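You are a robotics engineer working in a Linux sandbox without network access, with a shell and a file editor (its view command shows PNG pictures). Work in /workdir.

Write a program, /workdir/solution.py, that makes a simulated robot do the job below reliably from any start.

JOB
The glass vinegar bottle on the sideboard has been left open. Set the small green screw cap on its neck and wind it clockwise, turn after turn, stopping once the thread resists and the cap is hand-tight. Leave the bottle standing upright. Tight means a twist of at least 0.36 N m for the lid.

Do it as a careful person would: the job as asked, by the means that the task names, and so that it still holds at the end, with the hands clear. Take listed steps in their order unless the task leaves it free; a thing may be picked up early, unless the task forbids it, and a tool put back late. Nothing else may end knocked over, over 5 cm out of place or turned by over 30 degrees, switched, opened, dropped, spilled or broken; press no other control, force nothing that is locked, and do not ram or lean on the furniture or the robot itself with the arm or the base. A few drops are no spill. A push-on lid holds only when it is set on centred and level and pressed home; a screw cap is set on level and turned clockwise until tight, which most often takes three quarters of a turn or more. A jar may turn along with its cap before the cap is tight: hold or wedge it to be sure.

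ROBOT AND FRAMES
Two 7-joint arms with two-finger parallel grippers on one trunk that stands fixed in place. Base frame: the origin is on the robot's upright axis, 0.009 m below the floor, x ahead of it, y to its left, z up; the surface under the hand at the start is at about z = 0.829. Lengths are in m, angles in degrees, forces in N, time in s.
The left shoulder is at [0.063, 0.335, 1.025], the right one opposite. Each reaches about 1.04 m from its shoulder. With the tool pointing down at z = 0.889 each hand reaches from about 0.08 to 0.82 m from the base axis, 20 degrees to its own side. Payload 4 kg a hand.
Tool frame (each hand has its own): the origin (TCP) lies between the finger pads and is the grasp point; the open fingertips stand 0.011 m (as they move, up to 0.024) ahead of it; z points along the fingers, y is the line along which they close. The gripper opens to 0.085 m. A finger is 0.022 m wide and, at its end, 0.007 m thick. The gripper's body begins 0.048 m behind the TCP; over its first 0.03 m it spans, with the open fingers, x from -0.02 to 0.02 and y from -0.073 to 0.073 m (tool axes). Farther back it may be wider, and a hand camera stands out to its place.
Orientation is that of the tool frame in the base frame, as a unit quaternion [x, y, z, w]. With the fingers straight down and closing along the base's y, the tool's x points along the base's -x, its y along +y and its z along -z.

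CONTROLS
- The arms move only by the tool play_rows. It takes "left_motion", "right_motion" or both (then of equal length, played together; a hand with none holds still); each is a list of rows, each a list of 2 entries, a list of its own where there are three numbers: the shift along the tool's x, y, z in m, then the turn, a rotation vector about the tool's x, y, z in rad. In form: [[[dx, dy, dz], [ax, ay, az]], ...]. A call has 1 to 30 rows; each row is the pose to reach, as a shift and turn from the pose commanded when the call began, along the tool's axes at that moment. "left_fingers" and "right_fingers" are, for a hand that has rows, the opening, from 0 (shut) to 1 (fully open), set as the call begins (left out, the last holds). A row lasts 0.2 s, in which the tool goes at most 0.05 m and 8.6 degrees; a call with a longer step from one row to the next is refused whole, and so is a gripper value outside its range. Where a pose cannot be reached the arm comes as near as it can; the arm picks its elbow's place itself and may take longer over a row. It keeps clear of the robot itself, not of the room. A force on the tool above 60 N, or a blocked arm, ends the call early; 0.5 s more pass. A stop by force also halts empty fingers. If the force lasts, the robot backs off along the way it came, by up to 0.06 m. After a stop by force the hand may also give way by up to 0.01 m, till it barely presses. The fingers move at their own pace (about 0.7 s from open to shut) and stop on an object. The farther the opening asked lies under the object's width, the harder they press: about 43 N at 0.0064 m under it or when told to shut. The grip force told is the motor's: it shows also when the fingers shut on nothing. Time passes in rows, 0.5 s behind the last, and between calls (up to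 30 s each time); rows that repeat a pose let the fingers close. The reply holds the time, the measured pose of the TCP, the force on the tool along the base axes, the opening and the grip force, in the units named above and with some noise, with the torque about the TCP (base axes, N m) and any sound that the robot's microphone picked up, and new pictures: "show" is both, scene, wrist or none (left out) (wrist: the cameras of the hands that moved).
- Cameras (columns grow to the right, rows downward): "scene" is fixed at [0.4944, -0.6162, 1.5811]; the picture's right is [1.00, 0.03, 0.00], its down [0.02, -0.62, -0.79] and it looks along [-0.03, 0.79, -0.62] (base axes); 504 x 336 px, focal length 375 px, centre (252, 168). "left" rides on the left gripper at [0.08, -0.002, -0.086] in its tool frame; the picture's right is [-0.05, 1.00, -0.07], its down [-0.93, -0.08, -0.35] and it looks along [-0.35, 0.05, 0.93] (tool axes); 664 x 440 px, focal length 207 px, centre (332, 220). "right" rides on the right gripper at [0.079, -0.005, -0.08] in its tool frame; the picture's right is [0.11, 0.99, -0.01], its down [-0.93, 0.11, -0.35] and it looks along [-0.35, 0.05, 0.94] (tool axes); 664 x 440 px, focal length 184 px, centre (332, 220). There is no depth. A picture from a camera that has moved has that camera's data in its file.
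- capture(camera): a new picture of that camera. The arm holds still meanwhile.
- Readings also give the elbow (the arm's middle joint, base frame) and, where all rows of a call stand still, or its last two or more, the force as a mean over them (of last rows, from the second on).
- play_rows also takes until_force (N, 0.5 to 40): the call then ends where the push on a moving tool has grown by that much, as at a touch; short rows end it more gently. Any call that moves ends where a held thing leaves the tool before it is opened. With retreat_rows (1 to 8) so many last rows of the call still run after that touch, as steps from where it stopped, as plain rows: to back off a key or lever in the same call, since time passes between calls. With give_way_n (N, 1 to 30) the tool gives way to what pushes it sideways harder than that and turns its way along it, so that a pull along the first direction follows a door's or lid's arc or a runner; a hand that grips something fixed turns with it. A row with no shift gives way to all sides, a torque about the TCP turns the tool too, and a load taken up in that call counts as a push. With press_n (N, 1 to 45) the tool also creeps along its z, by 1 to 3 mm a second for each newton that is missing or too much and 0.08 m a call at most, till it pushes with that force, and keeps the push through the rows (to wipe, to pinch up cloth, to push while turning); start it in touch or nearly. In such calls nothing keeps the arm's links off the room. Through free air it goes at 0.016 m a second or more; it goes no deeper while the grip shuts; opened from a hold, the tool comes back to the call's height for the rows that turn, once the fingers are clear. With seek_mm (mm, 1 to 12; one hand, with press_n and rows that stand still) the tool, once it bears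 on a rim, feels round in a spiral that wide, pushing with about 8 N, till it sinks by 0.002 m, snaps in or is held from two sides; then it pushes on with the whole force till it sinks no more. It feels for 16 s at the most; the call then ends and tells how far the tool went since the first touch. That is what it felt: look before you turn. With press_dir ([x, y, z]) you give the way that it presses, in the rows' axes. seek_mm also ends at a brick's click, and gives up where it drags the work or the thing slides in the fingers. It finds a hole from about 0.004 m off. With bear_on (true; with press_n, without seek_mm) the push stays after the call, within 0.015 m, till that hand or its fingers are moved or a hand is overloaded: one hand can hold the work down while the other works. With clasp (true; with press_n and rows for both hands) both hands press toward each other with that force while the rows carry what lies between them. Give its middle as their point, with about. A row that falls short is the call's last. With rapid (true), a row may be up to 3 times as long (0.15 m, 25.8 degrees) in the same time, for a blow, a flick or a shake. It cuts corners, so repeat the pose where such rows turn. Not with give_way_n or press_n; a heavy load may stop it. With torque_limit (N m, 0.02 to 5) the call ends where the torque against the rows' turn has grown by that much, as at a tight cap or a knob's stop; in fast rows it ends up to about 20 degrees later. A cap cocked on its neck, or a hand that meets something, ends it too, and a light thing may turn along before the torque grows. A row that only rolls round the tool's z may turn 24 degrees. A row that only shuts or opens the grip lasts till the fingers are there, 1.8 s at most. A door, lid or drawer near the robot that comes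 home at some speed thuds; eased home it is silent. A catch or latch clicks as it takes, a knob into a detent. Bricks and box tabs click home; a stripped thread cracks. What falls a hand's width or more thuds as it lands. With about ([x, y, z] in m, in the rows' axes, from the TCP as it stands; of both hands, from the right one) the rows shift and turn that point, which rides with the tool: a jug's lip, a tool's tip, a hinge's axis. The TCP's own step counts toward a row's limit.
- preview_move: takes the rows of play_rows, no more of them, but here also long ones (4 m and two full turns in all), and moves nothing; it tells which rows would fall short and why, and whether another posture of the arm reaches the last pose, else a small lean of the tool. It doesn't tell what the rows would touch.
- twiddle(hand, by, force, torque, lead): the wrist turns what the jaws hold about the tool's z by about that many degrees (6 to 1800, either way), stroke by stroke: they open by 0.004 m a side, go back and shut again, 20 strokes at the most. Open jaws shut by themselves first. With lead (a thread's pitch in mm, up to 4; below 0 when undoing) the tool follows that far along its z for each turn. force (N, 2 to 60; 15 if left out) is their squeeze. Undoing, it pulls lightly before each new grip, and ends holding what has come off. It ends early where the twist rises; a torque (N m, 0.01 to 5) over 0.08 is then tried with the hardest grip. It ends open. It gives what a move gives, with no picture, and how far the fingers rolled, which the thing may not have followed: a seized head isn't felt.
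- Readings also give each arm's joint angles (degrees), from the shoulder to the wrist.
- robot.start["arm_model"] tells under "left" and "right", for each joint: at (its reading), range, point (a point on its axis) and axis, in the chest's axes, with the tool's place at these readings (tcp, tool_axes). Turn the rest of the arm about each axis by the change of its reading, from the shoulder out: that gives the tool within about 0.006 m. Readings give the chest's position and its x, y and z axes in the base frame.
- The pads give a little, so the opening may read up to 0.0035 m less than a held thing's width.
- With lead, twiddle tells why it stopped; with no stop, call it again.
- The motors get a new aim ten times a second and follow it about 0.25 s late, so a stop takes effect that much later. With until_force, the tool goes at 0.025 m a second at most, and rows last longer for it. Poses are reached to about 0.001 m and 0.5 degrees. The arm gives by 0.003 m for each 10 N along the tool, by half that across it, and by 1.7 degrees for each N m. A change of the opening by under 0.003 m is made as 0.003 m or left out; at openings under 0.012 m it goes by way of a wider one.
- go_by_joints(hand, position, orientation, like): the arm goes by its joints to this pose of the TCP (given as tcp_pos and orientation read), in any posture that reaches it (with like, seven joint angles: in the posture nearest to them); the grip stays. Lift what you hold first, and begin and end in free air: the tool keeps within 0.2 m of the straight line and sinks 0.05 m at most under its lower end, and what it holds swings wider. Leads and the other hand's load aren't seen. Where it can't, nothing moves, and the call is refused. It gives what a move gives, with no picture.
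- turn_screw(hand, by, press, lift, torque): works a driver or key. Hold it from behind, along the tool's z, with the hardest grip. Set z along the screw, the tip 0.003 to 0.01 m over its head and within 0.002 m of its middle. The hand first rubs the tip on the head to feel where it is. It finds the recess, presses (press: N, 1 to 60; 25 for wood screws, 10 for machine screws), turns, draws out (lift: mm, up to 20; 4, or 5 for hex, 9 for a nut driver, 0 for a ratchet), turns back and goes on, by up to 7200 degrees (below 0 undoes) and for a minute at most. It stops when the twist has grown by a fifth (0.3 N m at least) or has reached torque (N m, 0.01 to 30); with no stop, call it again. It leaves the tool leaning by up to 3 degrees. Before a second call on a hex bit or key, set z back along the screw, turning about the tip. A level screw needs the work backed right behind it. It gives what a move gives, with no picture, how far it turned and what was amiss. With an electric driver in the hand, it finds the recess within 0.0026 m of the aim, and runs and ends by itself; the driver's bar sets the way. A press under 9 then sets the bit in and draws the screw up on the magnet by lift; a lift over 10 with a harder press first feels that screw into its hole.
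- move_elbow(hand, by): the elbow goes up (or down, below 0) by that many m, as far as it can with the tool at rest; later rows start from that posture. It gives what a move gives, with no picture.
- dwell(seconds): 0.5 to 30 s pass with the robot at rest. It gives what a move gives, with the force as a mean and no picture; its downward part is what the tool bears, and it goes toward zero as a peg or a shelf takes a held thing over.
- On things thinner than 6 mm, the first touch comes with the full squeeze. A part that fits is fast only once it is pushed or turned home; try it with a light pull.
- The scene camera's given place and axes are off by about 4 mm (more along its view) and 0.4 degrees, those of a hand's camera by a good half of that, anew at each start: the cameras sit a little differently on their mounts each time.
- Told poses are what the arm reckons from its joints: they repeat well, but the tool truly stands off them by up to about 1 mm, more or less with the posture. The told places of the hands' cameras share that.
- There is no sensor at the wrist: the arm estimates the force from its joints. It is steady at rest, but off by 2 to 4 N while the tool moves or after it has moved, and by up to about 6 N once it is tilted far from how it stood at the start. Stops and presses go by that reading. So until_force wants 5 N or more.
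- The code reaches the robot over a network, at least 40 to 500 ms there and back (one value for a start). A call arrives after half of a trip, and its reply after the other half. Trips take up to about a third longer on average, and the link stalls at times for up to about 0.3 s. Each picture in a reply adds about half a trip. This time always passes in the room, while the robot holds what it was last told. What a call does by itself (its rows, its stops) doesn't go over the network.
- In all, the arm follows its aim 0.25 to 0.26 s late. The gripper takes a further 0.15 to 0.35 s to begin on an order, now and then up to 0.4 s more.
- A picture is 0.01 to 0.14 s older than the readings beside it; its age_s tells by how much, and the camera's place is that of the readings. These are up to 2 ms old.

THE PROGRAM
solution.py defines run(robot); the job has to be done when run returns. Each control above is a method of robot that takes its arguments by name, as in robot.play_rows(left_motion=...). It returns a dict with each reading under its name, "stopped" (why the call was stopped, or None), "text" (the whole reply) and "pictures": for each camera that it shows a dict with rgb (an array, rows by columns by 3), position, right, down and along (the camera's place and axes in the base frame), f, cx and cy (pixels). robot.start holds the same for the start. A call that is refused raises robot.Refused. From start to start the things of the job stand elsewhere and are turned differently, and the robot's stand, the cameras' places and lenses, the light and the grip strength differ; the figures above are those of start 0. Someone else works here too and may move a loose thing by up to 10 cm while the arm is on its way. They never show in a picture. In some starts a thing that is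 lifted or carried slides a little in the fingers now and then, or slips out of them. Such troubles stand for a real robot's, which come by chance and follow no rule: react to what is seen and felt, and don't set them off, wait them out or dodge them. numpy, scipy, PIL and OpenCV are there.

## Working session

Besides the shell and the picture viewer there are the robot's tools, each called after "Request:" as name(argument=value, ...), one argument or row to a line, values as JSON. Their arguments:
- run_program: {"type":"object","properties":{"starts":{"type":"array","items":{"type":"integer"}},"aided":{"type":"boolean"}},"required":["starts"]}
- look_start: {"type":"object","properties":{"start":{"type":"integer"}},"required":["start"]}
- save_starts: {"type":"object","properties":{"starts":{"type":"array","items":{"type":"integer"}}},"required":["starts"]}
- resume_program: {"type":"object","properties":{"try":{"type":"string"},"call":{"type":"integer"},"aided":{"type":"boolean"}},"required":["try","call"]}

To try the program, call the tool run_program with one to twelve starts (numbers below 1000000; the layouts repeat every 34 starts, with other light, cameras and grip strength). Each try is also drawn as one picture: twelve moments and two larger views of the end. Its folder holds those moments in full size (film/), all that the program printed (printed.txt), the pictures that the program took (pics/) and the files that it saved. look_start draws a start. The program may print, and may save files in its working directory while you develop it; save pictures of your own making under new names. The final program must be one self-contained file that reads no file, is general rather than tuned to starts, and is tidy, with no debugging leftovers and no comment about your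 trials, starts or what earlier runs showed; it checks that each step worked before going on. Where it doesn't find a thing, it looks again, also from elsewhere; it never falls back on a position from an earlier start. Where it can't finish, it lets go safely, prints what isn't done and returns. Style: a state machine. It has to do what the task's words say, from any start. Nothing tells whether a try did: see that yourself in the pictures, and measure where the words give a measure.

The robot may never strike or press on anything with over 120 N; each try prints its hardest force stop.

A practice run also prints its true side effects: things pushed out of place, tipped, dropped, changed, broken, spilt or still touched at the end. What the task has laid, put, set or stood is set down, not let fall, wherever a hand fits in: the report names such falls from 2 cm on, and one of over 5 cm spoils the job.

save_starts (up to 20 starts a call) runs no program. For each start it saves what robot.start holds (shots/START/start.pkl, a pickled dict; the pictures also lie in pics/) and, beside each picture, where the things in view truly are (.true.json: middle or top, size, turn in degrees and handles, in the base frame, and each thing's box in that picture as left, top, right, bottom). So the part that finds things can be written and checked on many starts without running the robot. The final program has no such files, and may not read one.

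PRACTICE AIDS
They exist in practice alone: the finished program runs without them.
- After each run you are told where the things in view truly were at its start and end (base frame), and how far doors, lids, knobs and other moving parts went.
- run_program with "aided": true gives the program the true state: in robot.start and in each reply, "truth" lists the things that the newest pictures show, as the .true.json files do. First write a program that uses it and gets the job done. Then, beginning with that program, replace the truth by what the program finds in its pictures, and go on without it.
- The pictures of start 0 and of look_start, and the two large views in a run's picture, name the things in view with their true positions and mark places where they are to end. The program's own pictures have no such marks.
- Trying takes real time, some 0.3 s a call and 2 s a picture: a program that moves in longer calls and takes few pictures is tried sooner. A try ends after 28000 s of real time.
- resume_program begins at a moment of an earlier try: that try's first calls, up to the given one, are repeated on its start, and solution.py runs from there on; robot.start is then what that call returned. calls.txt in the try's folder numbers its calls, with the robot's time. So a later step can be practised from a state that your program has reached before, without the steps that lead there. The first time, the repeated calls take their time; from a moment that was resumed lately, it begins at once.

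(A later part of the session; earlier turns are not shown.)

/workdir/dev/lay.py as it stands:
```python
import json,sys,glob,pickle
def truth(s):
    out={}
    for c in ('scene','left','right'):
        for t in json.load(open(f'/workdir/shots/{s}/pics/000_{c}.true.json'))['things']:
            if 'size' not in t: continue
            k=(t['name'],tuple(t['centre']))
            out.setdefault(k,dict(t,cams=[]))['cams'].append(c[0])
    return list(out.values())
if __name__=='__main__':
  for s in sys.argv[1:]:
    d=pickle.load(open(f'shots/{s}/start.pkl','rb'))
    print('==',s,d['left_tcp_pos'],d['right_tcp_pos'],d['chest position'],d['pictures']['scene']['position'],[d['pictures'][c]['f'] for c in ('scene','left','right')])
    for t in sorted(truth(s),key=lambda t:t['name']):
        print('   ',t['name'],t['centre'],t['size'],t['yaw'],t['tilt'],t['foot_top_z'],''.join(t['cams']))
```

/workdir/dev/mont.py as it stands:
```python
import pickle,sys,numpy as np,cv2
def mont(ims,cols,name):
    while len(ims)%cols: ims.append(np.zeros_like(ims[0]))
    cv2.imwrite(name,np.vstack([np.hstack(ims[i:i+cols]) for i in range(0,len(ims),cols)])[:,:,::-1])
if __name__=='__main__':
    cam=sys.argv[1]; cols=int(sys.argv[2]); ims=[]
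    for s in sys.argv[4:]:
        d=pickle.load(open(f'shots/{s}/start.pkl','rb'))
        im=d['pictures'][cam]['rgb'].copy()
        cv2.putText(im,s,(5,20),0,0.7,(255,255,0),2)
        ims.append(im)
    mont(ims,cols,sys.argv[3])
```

```bash
cd /workdir; python3 dev/lay.py $(seq 20 39) | grep -v "box lid\|socks\|0.013\]"; python3 dev/mont.py scene 4 dev/m1.png $(seq 20 39); python3 dev/mont.py left 3 dev/m2.png 1 3 4 11 12 16
```

```text
== 20 [0.3698, 0.0659, 1.1631] [0.3767, -0.264, 1.1856] [0.0, 0.0, 1.0247] [1.1782 0.2199 2.0097] [461.6, 190.1, 186.0]
    condiment bottle [0.841, -0.114, 0.935] [0.066, 0.066, 0.233] -24.0 0 [0.819, 1.052] slr
    shoe box [0.553, -0.347, 0.879] [0.321, 0.221, 0.121] -126.0 0 [0.819, 0.939] slr
== 21 [0.3256, 0.189, 1.2296] [0.3627, -0.0995, 1.1734] [0.0, 0.0001, 1.0249] [0.7609 0.0661 1.8679] [371.4, 183.8, 223.4]
    condiment bottle [0.814, 0.051, 0.946] [0.066, 0.066, 0.233] 2.0 0 [0.829, 1.062] slr
    shoe box [0.543, -0.25, 0.89] [0.321, 0.221, 0.121] -144.0 0 [0.829, 0.95] slr
== 22 [0.4159, 0.1964, 1.16] [0.3631, -0.0984, 1.1598] [-0.0001, -0.0001, 1.0248] [ 0.2623 -0.5226  1.5638] [381.6, 190.4, 218.2]
    cereal bowl [0.523, 0.265, 0.85] [0.15, 0.148, 0.068] 112.0 0 [0.816, 0.884] slr
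    condiment bottle [0.774, 0.169, 0.932] [0.066, 0.066, 0.233] -11.0 0 [0.816, 1.049] slr
    lid [0.595, -0.165, 0.825] [0.032, 0.032, 0.018] 89.0 0 [0.816, 0.834] slr
    small spray bottle [0.58, 0.449, 0.928] [0.099, 0.052, 0.225] -69.0 0 [0.816, 1.04] slr
    water bottle [0.658, 0.303, 0.922] [0.064, 0.064, 0.213] 127.0 0 [0.816, 1.029] slr
== 23 [0.402, 0.2233, 1.1614] [0.3455, -0.1466, 1.162] [0.0003, 0.0001, 1.0246] [ 0.5494 -0.4991  1.6556] [413.7, 202.2, 186.6]
    cereal bowl [0.376, 0.153, 0.852] [0.15, 0.148, 0.068] 53.0 0 [0.818, 0.886] slr
    condiment bottle [0.626, 0.144, 0.934] [0.066, 0.066, 0.233] -12.0 0 [0.818, 1.051] slr
    lid [0.458, -0.181, 0.827] [0.032, 0.032, 0.018] 89.0 0 [0.818, 0.836] slr
    small spray bottle [0.435, 0.436, 0.93] [0.099, 0.052, 0.225] -73.0 0 [0.818, 1.043] slr
    water bottle [0.505, 0.293, 0.924] [0.064, 0.064, 0.213] 139.0 0 [0.818, 1.031] slr
== 24 [0.4131, 0.2019, 1.1561] [0.4222, -0.1819, 1.1558] [-0.0001, 0.0002, 1.0248] [0.6255 0.5079 1.6837] [461.6, 196.4, 209.6]
    cereal bowl [0.623, 0.206, 0.846] [0.15, 0.148, 0.068] 119.0 0 [0.812, 0.88] slr
    condiment bottle [0.843, 0.137, 0.928] [0.066, 0.066, 0.233] 74.0 0 [0.812, 1.045] slr
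== 25 [0.4134, 0.2021, 1.1675] [0.3535, -0.1289, 1.1681] [0.0, -0.0, 1.0248] [ 0.4202 -0.6307  1.6142] [356.6, 214.5, 190.9]
    cereal bowl [0.376, 0.137, 0.858] [0.15, 0.148, 0.068] 141.0 0 [0.824, 0.892] slr
    condiment bottle [0.648, 0.204, 0.94] [0.066, 0.066, 0.233] 109.0 0 [0.824, 1.057] slr
    lid [0.49, -0.242, 0.833] [0.032, 0.032, 0.018] 87.0 0 [0.824, 0.842] slr
    small spray bottle [0.48, 0.378, 0.936] [0.099, 0.052, 0.225] -161.0 0 [0.824, 1.048] slr
    water bottle [0.566, 0.245, 0.93] [0.064, 0.064, 0.213] 52.0 0 [0.824, 1.037] slr
== 26 [0.4022, 0.3651, 1.1604] [0.4582, -0.0406, 1.1607] [-0.0001, 0.0, 1.0248] [0.9751 0.3505 2.236 ] [461.6, 224.3, 213.9]
    condiment bottle [0.963, 0.295, 0.933] [0.066, 0.066, 0.233] 75.0 0 [0.816, 1.049] slr
    shoe box [0.575, -0.124, 0.877] [0.321, 0.221, 0.121] -115.0 0 [0.816, 0.937] slr
== 27 [0.3478, 0.4783, 1.1586] [0.376, 0.0073, 1.1583] [-0.0, 0.0, 1.0249] [0.6951 0.4819 1.8222] [373.4, 182.5, 219.6]
    condiment bottle [0.688, 0.464, 0.931] [0.066, 0.066, 0.233] -147.0 0 [0.814, 1.047] slr
    lid [0.603, 0.43, 0.823] [0.032, 0.032, 0.018] 85.0 0 [0.814, 0.832] slr
    shoe box [0.55, 0.063, 0.874] [0.321, 0.221, 0.121] -84.0 0 [0.814, 0.935] slr
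== 28 [0.3415, 0.1575, 1.1713] [0.336, -0.1694, 1.1721] [-0.0002, -0.0001, 1.0246] [0.8068 0.0442 2.2141] [461.6, 178.6, 216.4]
    condiment bottle [0.798, -0.024, 0.945] [0.066, 0.066, 0.233] 117.0 0 [0.828, 1.061] slr
    shoe box [0.544, -0.226, 0.888] [0.321, 0.221, 0.121] -121.0 0 [0.828, 0.949] slr
== 29 [0.2706, 0.3719, 1.2313] [0.4596, 0.0234, 1.166] [-0.0, -0.0002, 1.0248] [-0.4     0.8052  1.671 ] [461.6, 222.1, 214.0]
    condiment bottle [0.727, 0.566, 0.939] [0.066, 0.066, 0.233] 42.0 0 [0.822, 1.055] slr
    shoe box [0.598, 0.172, 0.882] [0.321, 0.221, 0.121] -103.0 0 [0.822, 0.943] slr
== 30 [0.3632, 0.0977, 1.1678] [0.3612, -0.2849, 1.1679] [-0.0001, -0.0, 1.0248] [ 0.8327 -0.2     1.895 ] [342.5, 218.9, 190.8]
    condiment bottle [0.891, -0.19, 0.94] [0.066, 0.066, 0.233] 101.0 0 [0.824, 1.057] slr
    shoe box [0.495, -0.333, 0.884] [0.321, 0.221, 0.121] -171.0 0 [0.824, 0.944] slr
== 31 [0.3524, 0.1304, 1.1696] [0.3399, -0.1618, 1.2196] [-0.0, 0.0001, 1.025] [0.8532 0.1003 2.2369] [461.6, 212.5, 179.2]
    condiment bottle [0.886, 0.013, 0.942] [0.066, 0.066, 0.233] 85.0 0 [0.825, 1.058] slr
    shoe box [0.501, -0.244, 0.886] [0.321, 0.221, 0.121] -149.0 0 [0.825, 0.946] slr
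== 32 [0.3511, 0.1333, 1.1639] [0.3607, -0.1057, 1.2112] [-0.0001, -0.0, 1.0247] [0.9153 0.6504 1.527 ] [461.6, 221.8, 180.0]
    condiment bottle [0.919, 0.044, 0.936] [0.066, 0.066, 0.233] 89.0 0 [0.82, 1.053] slr
    shoe box [0.488, -0.252, 0.88] [0.321, 0.221, 0.121] -111.0 0 [0.82, 0.941] slr
== 33 [0.3934, 0.2379, 1.173] [0.3447, -0.152, 1.2199] [-0.0002, -0.0, 1.0249] [0.0373 0.009  1.5421] [202.3, 181.2, 209.1]
    condiment bottle [0.915, 0.076, 0.946] [0.066, 0.066, 0.233] -59.0 0 [0.829, 1.062] slr
    shoe box [0.557, -0.21, 0.89] [0.321, 0.221, 0.121] -90.0 0 [0.829, 0.95] slr
== 34 [0.3132, 0.2087, 1.2111] [0.3609, -0.106, 1.1734] [0.0, 0.0, 1.0248] [ 0.593  -0.5511  1.6528] [385.7, 181.2, 216.6]
    cereal bowl [0.432, 0.165, 0.863] [0.15, 0.148, 0.068] 131.0 0 [0.829, 0.897] slr
    condiment bottle [0.708, 0.193, 0.946] [0.066, 0.066, 0.233] 53.0 0 [0.829, 1.062] slr
    lid [0.539, -0.19, 0.838] [0.032, 0.032, 0.018] 90.0 0 [0.829, 0.847] slr
    small spray bottle [0.515, 0.417, 0.942] [0.099, 0.052, 0.225] -100.0 0 [0.829, 1.054] slr
    water bottle [0.608, 0.289, 0.936] [0.064, 0.064, 0.213] 95.0 0 [0.829, 1.042] slr
== 35 [0.3479, 0.143, 1.1619] [0.3943, -0.2361, 1.1618] [0.0, -0.0001, 1.0247] [ 0.0345 -0.0178  1.5335] [253.3, 226.1, 191.3]
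    condiment bottle [0.867, -0.036, 0.934] [0.066, 0.066, 0.233] -110.0 0 [0.818, 1.051] slr
    shoe box [0.545, -0.366, 0.878] [0.321, 0.221, 0.121] -130.0 0 [0.818, 0.939] slr
== 36 [0.3558, 0.1203, 1.1923] [0.4149, -0.1996, 1.1585] [0.0001, -0.0001, 1.025] [ 0.8392 -0.0419  2.2114] [461.6, 201.6, 221.6]
    condiment bottle [0.863, -0.021, 0.93] [0.066, 0.066, 0.233] 95.0 0 [0.814, 1.047] slr
    shoe box [0.579, -0.313, 0.874] [0.321, 0.221, 0.121] -160.0 0 [0.814, 0.935] slr
== 37 [0.3908, 0.2407, 1.158] [0.3654, -0.0912, 1.1936] [0.0001, -0.0001, 1.0247] [0.029  0.0099 1.5144] [256.6, 204.1, 215.1]
    condiment bottle [0.911, 0.169, 0.93] [0.066, 0.066, 0.233] -71.0 0 [0.814, 1.047] slr
    shoe box [0.556, -0.242, 0.874] [0.321, 0.221, 0.121] -138.0 0 [0.814, 0.935] slr
== 38 [0.3768, 0.5015, 1.1614] [0.369, 0.0719, 1.1885] [0.0001, -0.0001, 1.0247] [0.5068 0.5647 1.8264] [461.6, 200.4, 202.6]
    condiment bottle [0.497, 0.58, 0.934] [0.066, 0.066, 0.233] 166.0 0 [0.817, 1.05] slr
    lid [0.508, 0.496, 0.826] [0.032, 0.032, 0.018] 91.0 0 [0.817, 0.835] slr
    shoe box [0.504, 0.2, 0.878] [0.321, 0.221, 0.121] -64.0 0 [0.817, 0.938] slr
== 39 [0.3261, 0.1885, 1.2025] [0.3576, -0.1158, 1.1585] [0.0, 0.0002, 1.0248] [0.0345 0.0151 1.5315] [210.4, 216.7, 182.8]
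    condiment bottle [0.821, 0.147, 0.931] [0.066, 0.066, 0.233] -50.0 0 [0.814, 1.047] slr
    shoe box [0.48, -0.27, 0.875] [0.321, 0.221, 0.121] -128.0 0 [0.814, 0.935] slr
```

View /workdir/dev/m1.png

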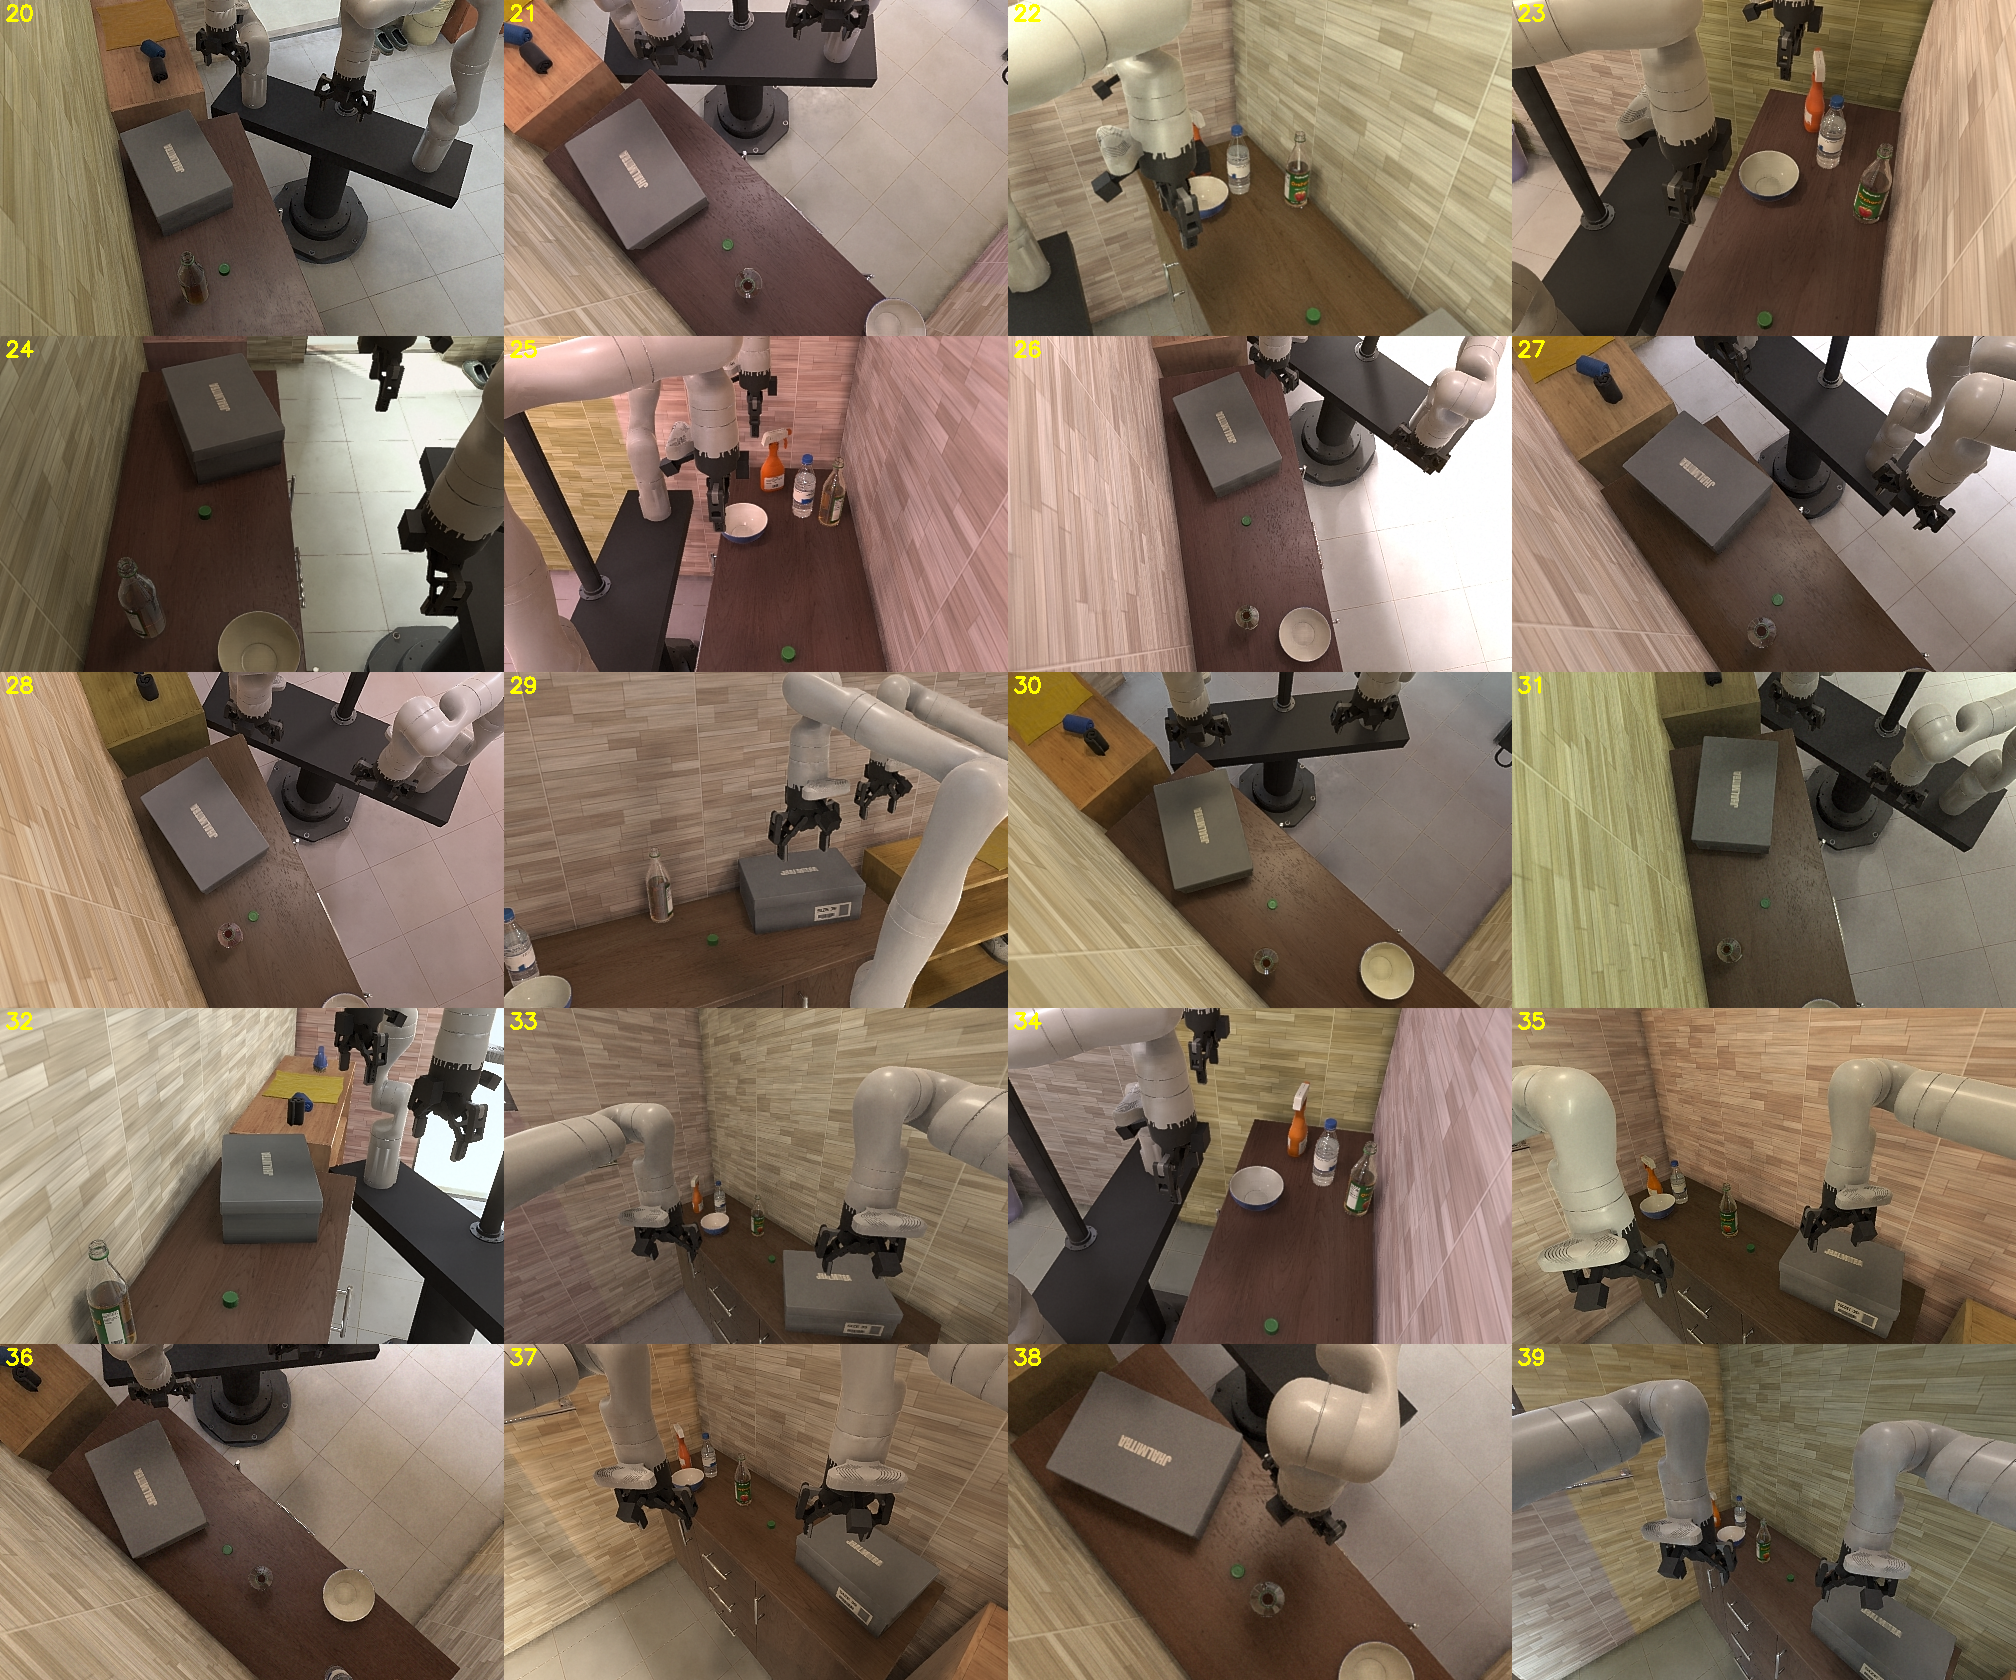

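View /workdir/dev/m2.png

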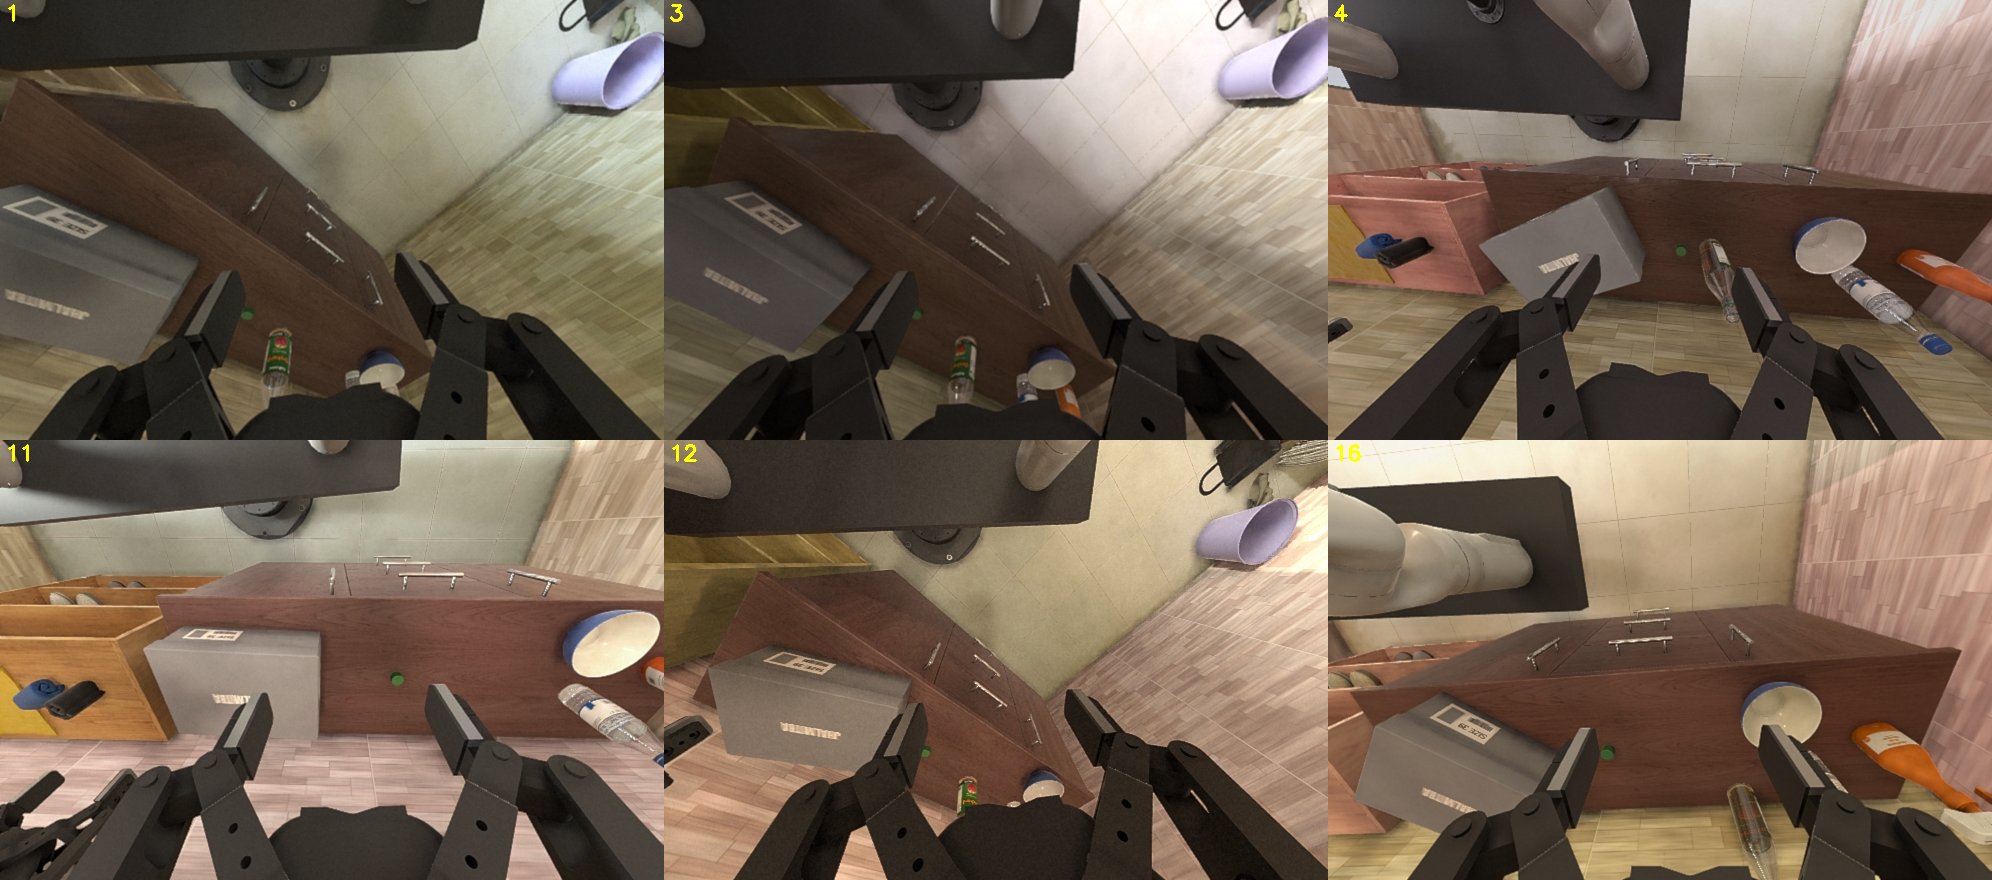

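```bash
cd /workdir; python3 -c "import torch" ; python3 -c "import sklearn"; python3 -c "import matplotlib"; cat > dev/util.py <<'E'
import pickle,json,numpy as np,cv2
from lay import truth
from mont import mont
def load(s): return pickle.load(open(f'/workdir/shots/{s}/start.pkl','rb'))
def proj(p,X):
    d=np.asarray(X)-p['position']; z=d@p['along']
    zz=np.where(z>1e-3,z,np.nan)
    return np.stack([p['cx']+p['f']*(d@p['right'])/zz,p['cy']+p['f']*(d@p['down'])/zz],-1)
def ray(p,u,v):
    return np.asarray(p['along'])+np.multiply.outer((np.asarray(u)-p['cx'])/p['f'],p['right'])+np.multiply.outer((np.asarray(v)-p['cy'])/p['f'],p['down'])
def hit(p,u,v,z):
    r=ray(p,u,v); return p['position']+r*((z-p['position'][2])/r[...,2])[...,None]
def top(p,z,res=0.004,x0=0.1,x1=1.4,y0=-0.8,y1=1.2):
    xs=np.arange(x1,x0,-res); ys=np.arange(y1,y0,-res)
    X,Y=np.meshgrid(xs,ys,indexing='ij')
    uv=np.nan_to_num(proj(p,np.stack([X,Y,0*X+z],-1)),nan=-9).astype(np.float32)-0.5
    return cv2.remap(p['rgb'],uv[...,0],uv[...,1],cv2.INTER_LINEAR)
def bottle(s): return [t for t in truth(s) if t['name']=='condiment bottle'][0]
E
cd dev; python3 - <<'E'
from util import *
ims=[]
for s in (0,1,12,16,26):
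    d=load(s); z=bottle(s)['foot_top_z'][0]
    for c in ('scene','left','right'):
        im=top(d['pictures'][c],z)
        for y in (0.33,-0.33):
            cv2.circle(im,(int((1.2-y)/.004),int((1.4-.06)/.004)),int(.65/.004),(0,255,255),1)
        cv2.putText(im,f'{s} {c}',(5,20),0,0.7,(255,255,0),2)
        ims.append(im)
mont(ims,3,'m1.png')
E
```

```text
Traceback (most recent call last):
  File "<string>", line 1, in <module>
    import torch
ModuleNotFoundError: No module named 'torch'
Traceback (most recent call last):
  File "<string>", line 1, in <module>
    import sklearn
ModuleNotFoundError: No module named 'sklearn'
Traceback (most recent call last):
  File "<string>", line 1, in <module>
    import matplotlib
ModuleNotFoundError: No module named 'matplotlib'
```

View /workdir/dev/m1.png

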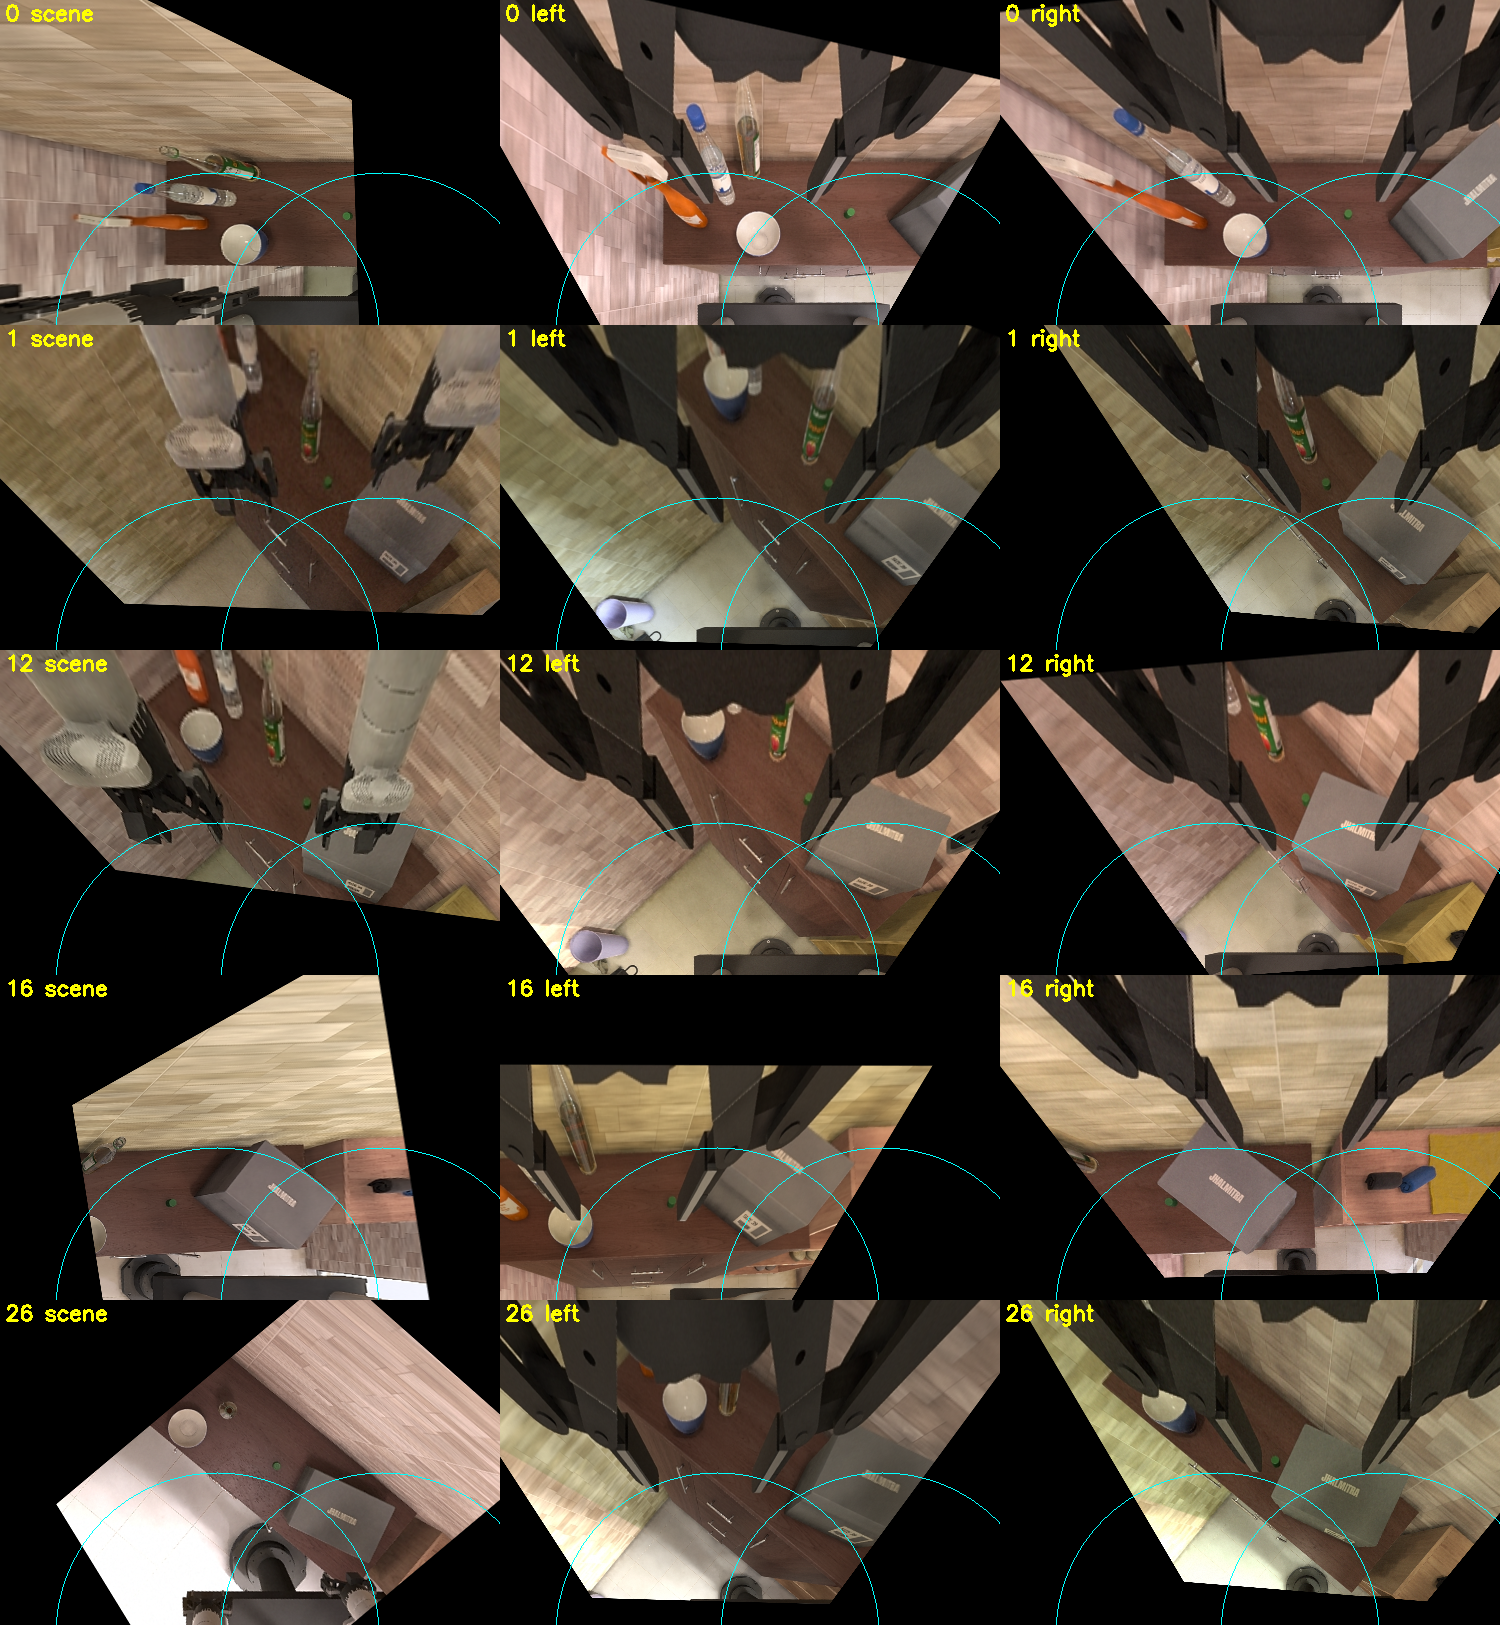

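Request:
save_starts(
  starts=[340000,340001,680012,952016],
)

```text
shots/340000: start.pkl, pics/000_scene.true.json, pics/000_right.true.json, pics/000_left.true.json
shots/340001: start.pkl, pics/000_scene.true.json, pics/000_right.true.json, pics/000_left.true.json
shots/680012: start.pkl, pics/000_scene.true.json, pics/000_right.true.json, pics/000_left.true.json
shots/952016: start.pkl, pics/000_scene.true.json, pics/000_right.true.json, pics/000_left.true.json
```

```bash
cd /workdir; python3 dev/lay.py 340000 340001 680012 952016 | grep -v "box lid"; cat > dev/base.py <<'E'
import numpy as np, pickle, os
from scipy.spatial.transform import Rotation as Rot
UP=np.array([0,0,1.])
def frame(heading,pitch,flip=False):
    """tool z toward heading (deg), pitched down by pitch (deg); camera above (flip: below)"""
    h,p=np.radians(heading),np.radians(pitch)
    f=np.array([np.cos(h),np.sin(h),0])
    z=f*np.cos(p)-UP*np.sin(p); x=f*np.sin(p)+UP*np.cos(p)
    if flip: x=-x
    return np.stack([x,np.cross(z,x),z],1)
class Bot:
    def __init__(s,robot): s.r=robot; s.last=robot.start; s.n=0
    def pose(s,h): return np.array(s.last[h+'_tcp_pos']),Rot.from_quat(s.last[h+'_orientation']).as_matrix()
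    def call(s,name,verbose=False,**k):
        r=getattr(s.r,name)(**k)
        if 'left_tcp_pos' in r or 'right_tcp_pos' in r: s.last={**s.last,**r}
        if verbose: print('>>',name,{a:b for a,b in k.items() if 'motion' not in a},'\n',r['text'],'\nKEYS',list(r))
        elif r.get('stopped'): print('STOPPED',name,r['stopped'])
        return r
    def rows(s,h,poses):
        p,R=s.pose(h)
        return [[(R.T@(q-p)).tolist(),Rot.from_matrix(R.T@Q).as_rotvec().tolist()] for q,Q in poses]
    def line(s,h,q,Q=None,step=0.035,turn=7):
        p,R=s.pose(h); Q=R if Q is None else Q; q=np.array(q,float)
        w=Rot.from_matrix(R.T@Q).as_rotvec()
        n=int(max(1,np.ceil(np.linalg.norm(q-p)/step),np.ceil(np.degrees(np.linalg.norm(w))/turn)))
        return [(p+(q-p)*i/n,R@Rot.from_rotvec(w*i/n).as_matrix()) for i in range(1,n+1)]
    def play(s,h,poses,fingers=None,**k):
        for i in range(0,len(poses),30):
            a={h+'_motion':s.rows(h,poses[i:i+30])}
            if fingers is not None: a[h+'_fingers']=fingers
            r=s.call('play_rows',**a,**k)
            if r['stopped']: break
        return r
    def move(s,h,q,Q=None,step=0.035,turn=7,**k):
        r=s.play(h,s.line(h,q,Q,step,turn),**k); s.say(h,'move'); return r
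    def still(s,h,n=1,**k):
        return s.call('play_rows',**{h+'_motion':[[[0,0,0],[0,0,0]]]*n},**k)
    def grip(s,h,f,**k):
        r=s.still(h,1,**{h+'_fingers':f},**k); s.say(h,'grip'); return r
    def say(s,h,t=''):
        l=s.last; print(t,h,'t',l['time_s'],'p',l[h+'_tcp_pos'],'F',l[h+'_wrist_force'],'T',l[h+'_ft_torque'],'w',l[h+'_width'],l[h+'_finger_force'],'q',l[h+'_joint angles'],'e',l[h+'_elbow'])
    def snap(s,c,tag=''):
        r=s.r.capture(camera=c); p=r['pictures'][c]
        pickle.dump({'pic':p,'truth':r.get('truth'),'state':{k:v for k,v in s.last.items() if k not in('pictures',)}},open(f'snap{s.n:02d}_{c}_{tag}.pkl','wb')); s.n+=1
        return r
E
cat > dev/exp1.py <<'E'
def find(r,name,h=None):
    T=r['truth']
    if isinstance(T,dict): T=T.get('things') or [t for v in T.values() for t in (v['things'] if isinstance(v,dict) else v)]
    for t in T:
        if t['name']==name and (h is None or abs(t['size'][2]-h)<0.002): return t
def run(robot):
    b=Bot(robot); print(os.getcwd(),os.path.exists('/workdir/dev/base.py')); print(robot.start['truth'])
    bot=find(robot.start,'condiment bottle'); cap=find(robot.start,'lid',0.018)
    z0=bot['foot_top_z'][0]; B=np.array(bot['centre'][:2]+[z0]); C=np.array(cap['centre'][:2]+[z0])
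    # survey: camera on top
    for h,y,hd in (('right',-0.33,20),('left',0.22,-20)):
        R=frame(hd,50)
        print(robot.preview_move(**{h+'_motion':b.rows(h,[(np.array([0.42,y,1.2]),R)])})['text'])
        b.call('go_by_joints',verbose=True,hand=h,position=[0.42,y,1.2],orientation=Rot.from_matrix(R).as_quat().tolist())
        r=b.snap(h,'survey'); print(r['text'],list(r))
    b.snap('scene')
E
cat dev/base.py dev/exp1.py > solution.py
```

```text
== 340000 [0.3302, 0.1807, 1.2409] [0.3484, -0.1417, 1.1739] [-0.0, 0.0, 1.025] [0.0285 0.4732 2.0137] [461.6, 199.9, 217.2]
    cereal bowl [0.432, 0.165, 0.863] [0.15, 0.148, 0.068] 131.0 0 [0.829, 0.897] slr
    condiment bottle [0.708, 0.193, 0.946] [0.066, 0.066, 0.233] 53.0 0 [0.829, 1.062] slr
    lid [0.608, 0.289, 1.039] [0.032, 0.032, 0.013] 95.0 0 [1.033, 1.046] slr
    lid [0.539, -0.19, 0.838] [0.032, 0.032, 0.018] 90.0 0 [0.829, 0.847] slr
    small spray bottle [0.515, 0.417, 0.942] [0.099, 0.052, 0.225] -100.0 0 [0.829, 1.054] slr
    water bottle [0.608, 0.289, 0.936] [0.064, 0.064, 0.213] 95.0 0 [0.829, 1.042] slr
== 340001 [0.3595, 0.1116, 1.1615] [0.4146, -0.199, 1.1618] [-0.0, -0.0002, 1.0248] [0.0275 0.0209 1.5155] [203.9, 185.9, 201.0]
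    condiment bottle [0.867, -0.036, 0.934] [0.066, 0.066, 0.233] -110.0 0 [0.818, 1.051] slr
    shoe box [0.545, -0.365, 0.878] [0.321, 0.221, 0.121] -130.0 0 [0.818, 0.939] slr
== 680012 [0.3933, 0.2392, 1.157] [0.357, -0.1177, 1.1564] [0.0, 0.0001, 1.0249] [ 0.0311 -0.0145  1.5208] [242.0, 223.4, 220.1]
    condiment bottle [0.975, 0.092, 0.929] [0.066, 0.066, 0.233] -122.0 0 [0.813, 1.046] slr
    shoe box [0.561, -0.203, 0.873] [0.321, 0.221, 0.121] -113.0 0 [0.813, 0.933] slr
== 952016 [0.1655, 0.6614, 1.2011] [0.3729, 0.0507, 1.2205] [-0.0002, 0.0001, 1.0248] [0.5629 0.8512 2.3123] [461.6, 199.2, 221.2]
    cereal bowl [0.358, 0.872, 0.864] [0.15, 0.148, 0.068] 137.0 0 [0.83, 0.898] slr
    condiment bottle [0.634, 0.838, 0.946] [0.066, 0.066, 0.233] 117.0 0 [0.83, 1.063] slr
    shoe box [0.5, 0.218, 0.89] [0.321, 0.221, 0.121] -128.0 0 [0.83, 0.951] slr
```

Request:
run_program(
  starts=[0],
  aided=true,
)

```text
start 0: the program ran to its end; ended at 12 s after 7 calls; force stops 0; side effects: none; picture: runs/004_start0/film.png
truly, at the start (base frame, m): condiment bottle middle [0.708, 0.194, 0.946], turned 53.0 degrees; lid middle [0.607, 0.29, 1.039], turned 95.0 degrees; cereal bowl middle [0.432, 0.165, 0.863], turned 131.0 degrees; small spray bottle trigger middle [0.521, 0.447, 1.01], turned to -0.0 degrees (shut 0.0, open 20.0); lid middle [0.539, -0.19, 0.838], turned 90.0 degrees; water bottle middle [0.607, 0.29, 0.936], turned 95.0 degrees; small spray bottle middle [0.515, 0.417, 0.942], turned -100.0 degrees
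truly, at the end (base frame, m): condiment bottle middle [0.708, 0.194, 0.946], turned 53.0 degrees; lid middle [0.607, 0.29, 1.039], turned 95.0 degrees; cereal bowl middle [0.432, 0.165, 0.863], turned 131.0 degrees; water bottle middle [0.607, 0.29, 0.936], turned 95.0 degrees; box lid middle [0.536, -0.547, 0.936], turned -48.0 degrees; small spray bottle middle [0.515, 0.417, 0.942], turned -100.0 degrees; lid middle [0.539, -0.19, 0.838], turned 90.0 degrees; shoe box middle [0.536, -0.547, 0.89], turned -48.0 degrees
truly, parts that move: small spray bottle trigger turns from 0 (shut) to 20 (open) degrees: -0 at the start, -0 to -0 on the way, -0 at the end
[0.3429, 0.1549, 1.1735]
left_orientation: [-0.001, 1.0, 0.0, 0.0]
left_wrist_force: [-0.1, -0.1, 0.0]
left_ft_torque: [0.05, -0.04, 0.06]
left_width: 0.0851
left_finger_force: 0.1
left_joint angles: [30.3, 2.9, -1.4, 80.2, 0.0, 96.9, 148.3]
left_elbow: [0.0809, 0.324, 1.4451]
right_tcp_pos: [0.4202, -0.3304, 1.1996]
right_orientation: [0.926, 0.164, 0.336, -0.06]
right_wrist_force: [-0.5, -1.6, -2.0]
right_ft_torque: [0.13, 0.03, 0.19]
right_width: 0.0851
right_finger_force: 0.0
right_joint angles: [-51.3, -18.6, -17.7, 105.1, -39.2, 70.3, 59.6]
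right_elbow: [-0.0289, -0.227, 1.4232]
chest position: [-0.0, -0.0002, 1.025]
chest axes: [[1.0, 0.0, 0.0], [0.0, 1.0, 0.0], [0.0, 0.0, 1.0]] 
KEYS ['stopped', 'text', 'time_s', 'left_tcp_pos', 'left_orientation', 'left_wrist_force', 'left_ft_torque', 'left_width', 'left_finger_force', 'left_joint angles', 'left_elbow', 'right_tcp_pos', 'right_orientation', 'right_wrist_force', 'right_ft_torque', 'right_width', 'right_finger_force', 'right_joint angles', 'right_elbow', 'chest position', 'chest axes', 'truth', 'pictures']
taken ['stopped', 'text', 'taken', 'truth', 'pictures']
every row is in reach
>> go_by_joints {'hand': 'left', 'position': [0.42, 0.22, 1.2], 'orientation': [0.9254165783983233, -0.1631759111665348, 0.33682408883346515, 0.059391174613884705]} 
 time_s: 11.6
left_tcp_pos: [0.4205, 0.2203, 1.1998]
left_orientation: [0.926, -0.165, 0.335, 0.058]
left_wrist_force: [0.0, -0.1, 0.3]
left_ft_torque: [0.02, -0.01, 0.06]
left_width: 0.0851
left_finger_force: 0.0
left_joint angles: [-61.8, -29.2, -35.1, 105.3, -46.3, 72.1, 50.3]
left_elbow: [-0.044, 0.1492, 1.3901]
right_tcp_pos: [0.4201, -0.3302, 1.1995]
right_orientation: [0.925, 0.164, 0.336, -0.06]
right_wrist_force: [0.0, -1.2, -1.8]
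right_ft_torque: [0.02, 0.13, 0.21]
right_width: 0.0851
right_finger_force: 0.1
right_joint angles: [-51.3, -18.6, -17.6, 105.1, -39.2, 70.3, 59.6]
right_elbow: [-0.0292, -0.2281, 1.4231]
chest position: [-0.0, -0.0002, 1.025]
chest axes: [[1.0, 0.0, 0.0], [0.0, 1.0, 0.0], [0.0, 0.0, 1.0]] 
KEYS ['stopped', 'text', 'time_s', 'left_tcp_pos', 'left_orientation', 'left_wrist_force', 'left_ft_torque', 'left_width', 'left_finger_force', 'left_joint angles', 'left_elbow', 'right_tcp_pos', 'right_orientation', 'right_wrist_force', 'right_ft_torque', 'right_width', 'right_finger_force', 'right_joint angles', 'right_elbow', 'chest position', 'chest axes', 'truth', 'pictures']
taken ['stopped', 'text', 'taken', 'truth', 'pictures']
```

```bash
cd /workdir/runs/004_start0; ls -R . | head -50; head -c 1500 printed.txt; echo; cat calls.txt | cut -c1-200; cd /workdir/dev; python3 - <<'E'
from util import *
import glob
ims=[cv2.resize(pickle.load(open(f,'rb'))['pic']['rgb'],None,fx=1.5,fy=1.5,interpolation=cv2.INTER_CUBIC) for f in sorted(glob.glob('../runs/004_start0/**/snap*survey.pkl',recursive=True))]
mont(ims,2,'m1.png')
E
```

```text
.:
calls.txt
film
film.png
pics
printed.txt
snap00_right_survey.pkl
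snap01_left_survey.pkl
snap02_scene_.pkl
solution.py

./film:
00_0s.png
01_0s.png
02_5s.png
03_5s.png
04_5s.png
05_12s.png
06_12s.png
07_12s.png
08_12s.png
09_12s.png
10_12s.png
11_12s.png

./pics:
000_left.json
000_left.png
000_right.json
000_right.png
000_scene.json
000_scene.png
004_right.json
004_right.png
008_left.json
008_left.png
009_scene.json
009_scene.png
/workdir/runs/004_start0 True
[{'name': 'condiment bottle', 'centre': [0.708, 0.194, 0.946], 'size': [0.066, 0.066, 0.233], 'yaw': 53.0, 'tilt': 0, 'foot_top_z': [0.829, 1.062]}, {'name': 'lid', 'centre': [0.607, 0.29, 1.039], 'size': [0.032, 0.032, 0.013], 'yaw': 95.0, 'tilt': 0, 'foot_top_z': [1.033, 1.046]}, {'name': 'cereal bowl', 'centre': [0.432, 0.165, 0.863], 'size': [0.15, 0.148, 0.068], 'yaw': 131.0, 'tilt': 0, 'foot_top_z': [0.829, 0.897]}, {'name': 'small spray bottle trigger', 'centre': [0.521, 0.447, 1.01], 'handles': [[0.522, 0.454, 1.004]], 'moves': 'turns', 'axis': [-0.98, 0.18, 0.0], 'pivot': [0.52, 0.443, 1.032], 'now': -0.0, 'shut_open': [0.0, 20.0]}, {'name': 'lid', 'centre': [0.539, -0.19, 0.838], 'size': [0.032, 0.032, 0.018], 'yaw': 90.0, 'tilt': 0, 'foot_top_z': [0.829, 0.847]}, {'name': 'water bottle', 'centre': [0.607, 0.29, 0.936], 'size': [0.064, 0.064, 0.213], 'yaw': 95.0, 'tilt': 0, 'foot_top_z': [0.829, 1.042]}, {'name': 'small spray bottle', 'centre': [0.515, 0.417, 0.942], 'size': [0.099, 0.052, 0.225], 'yaw': -100.0, 'tilt': 0, 'foot_top_z': [0.829, 1.054]}]
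every row is in reach
>> go_by_joints {'hand': 'right', 'position': [0.42, -0.33, 1.2], 'orientation': [0.9254165783983233, 0.1631759111665348, 0.33682408883346515, -0.059391174613884705]} 
 time_s: 5.3
left_tcp_pos: [0.3429, 0.1549, 1.1735]
left_orientation: [-0.001, 1.0, 0.0, 0.0]
left_wrist_force: [-0.1, -0.1, 0.0]
left_ft_torque: [0.05, -0.04, 0.06]
left_width: 0.0851
left_finger_for
1 0.1 s preview_move
2 5.3 s go_by_joints
3 5.5 s capture
4 5.8 s preview_move
5 11.6 s go_by_joints
6 11.8 s capture
7 12.0 s capture
```

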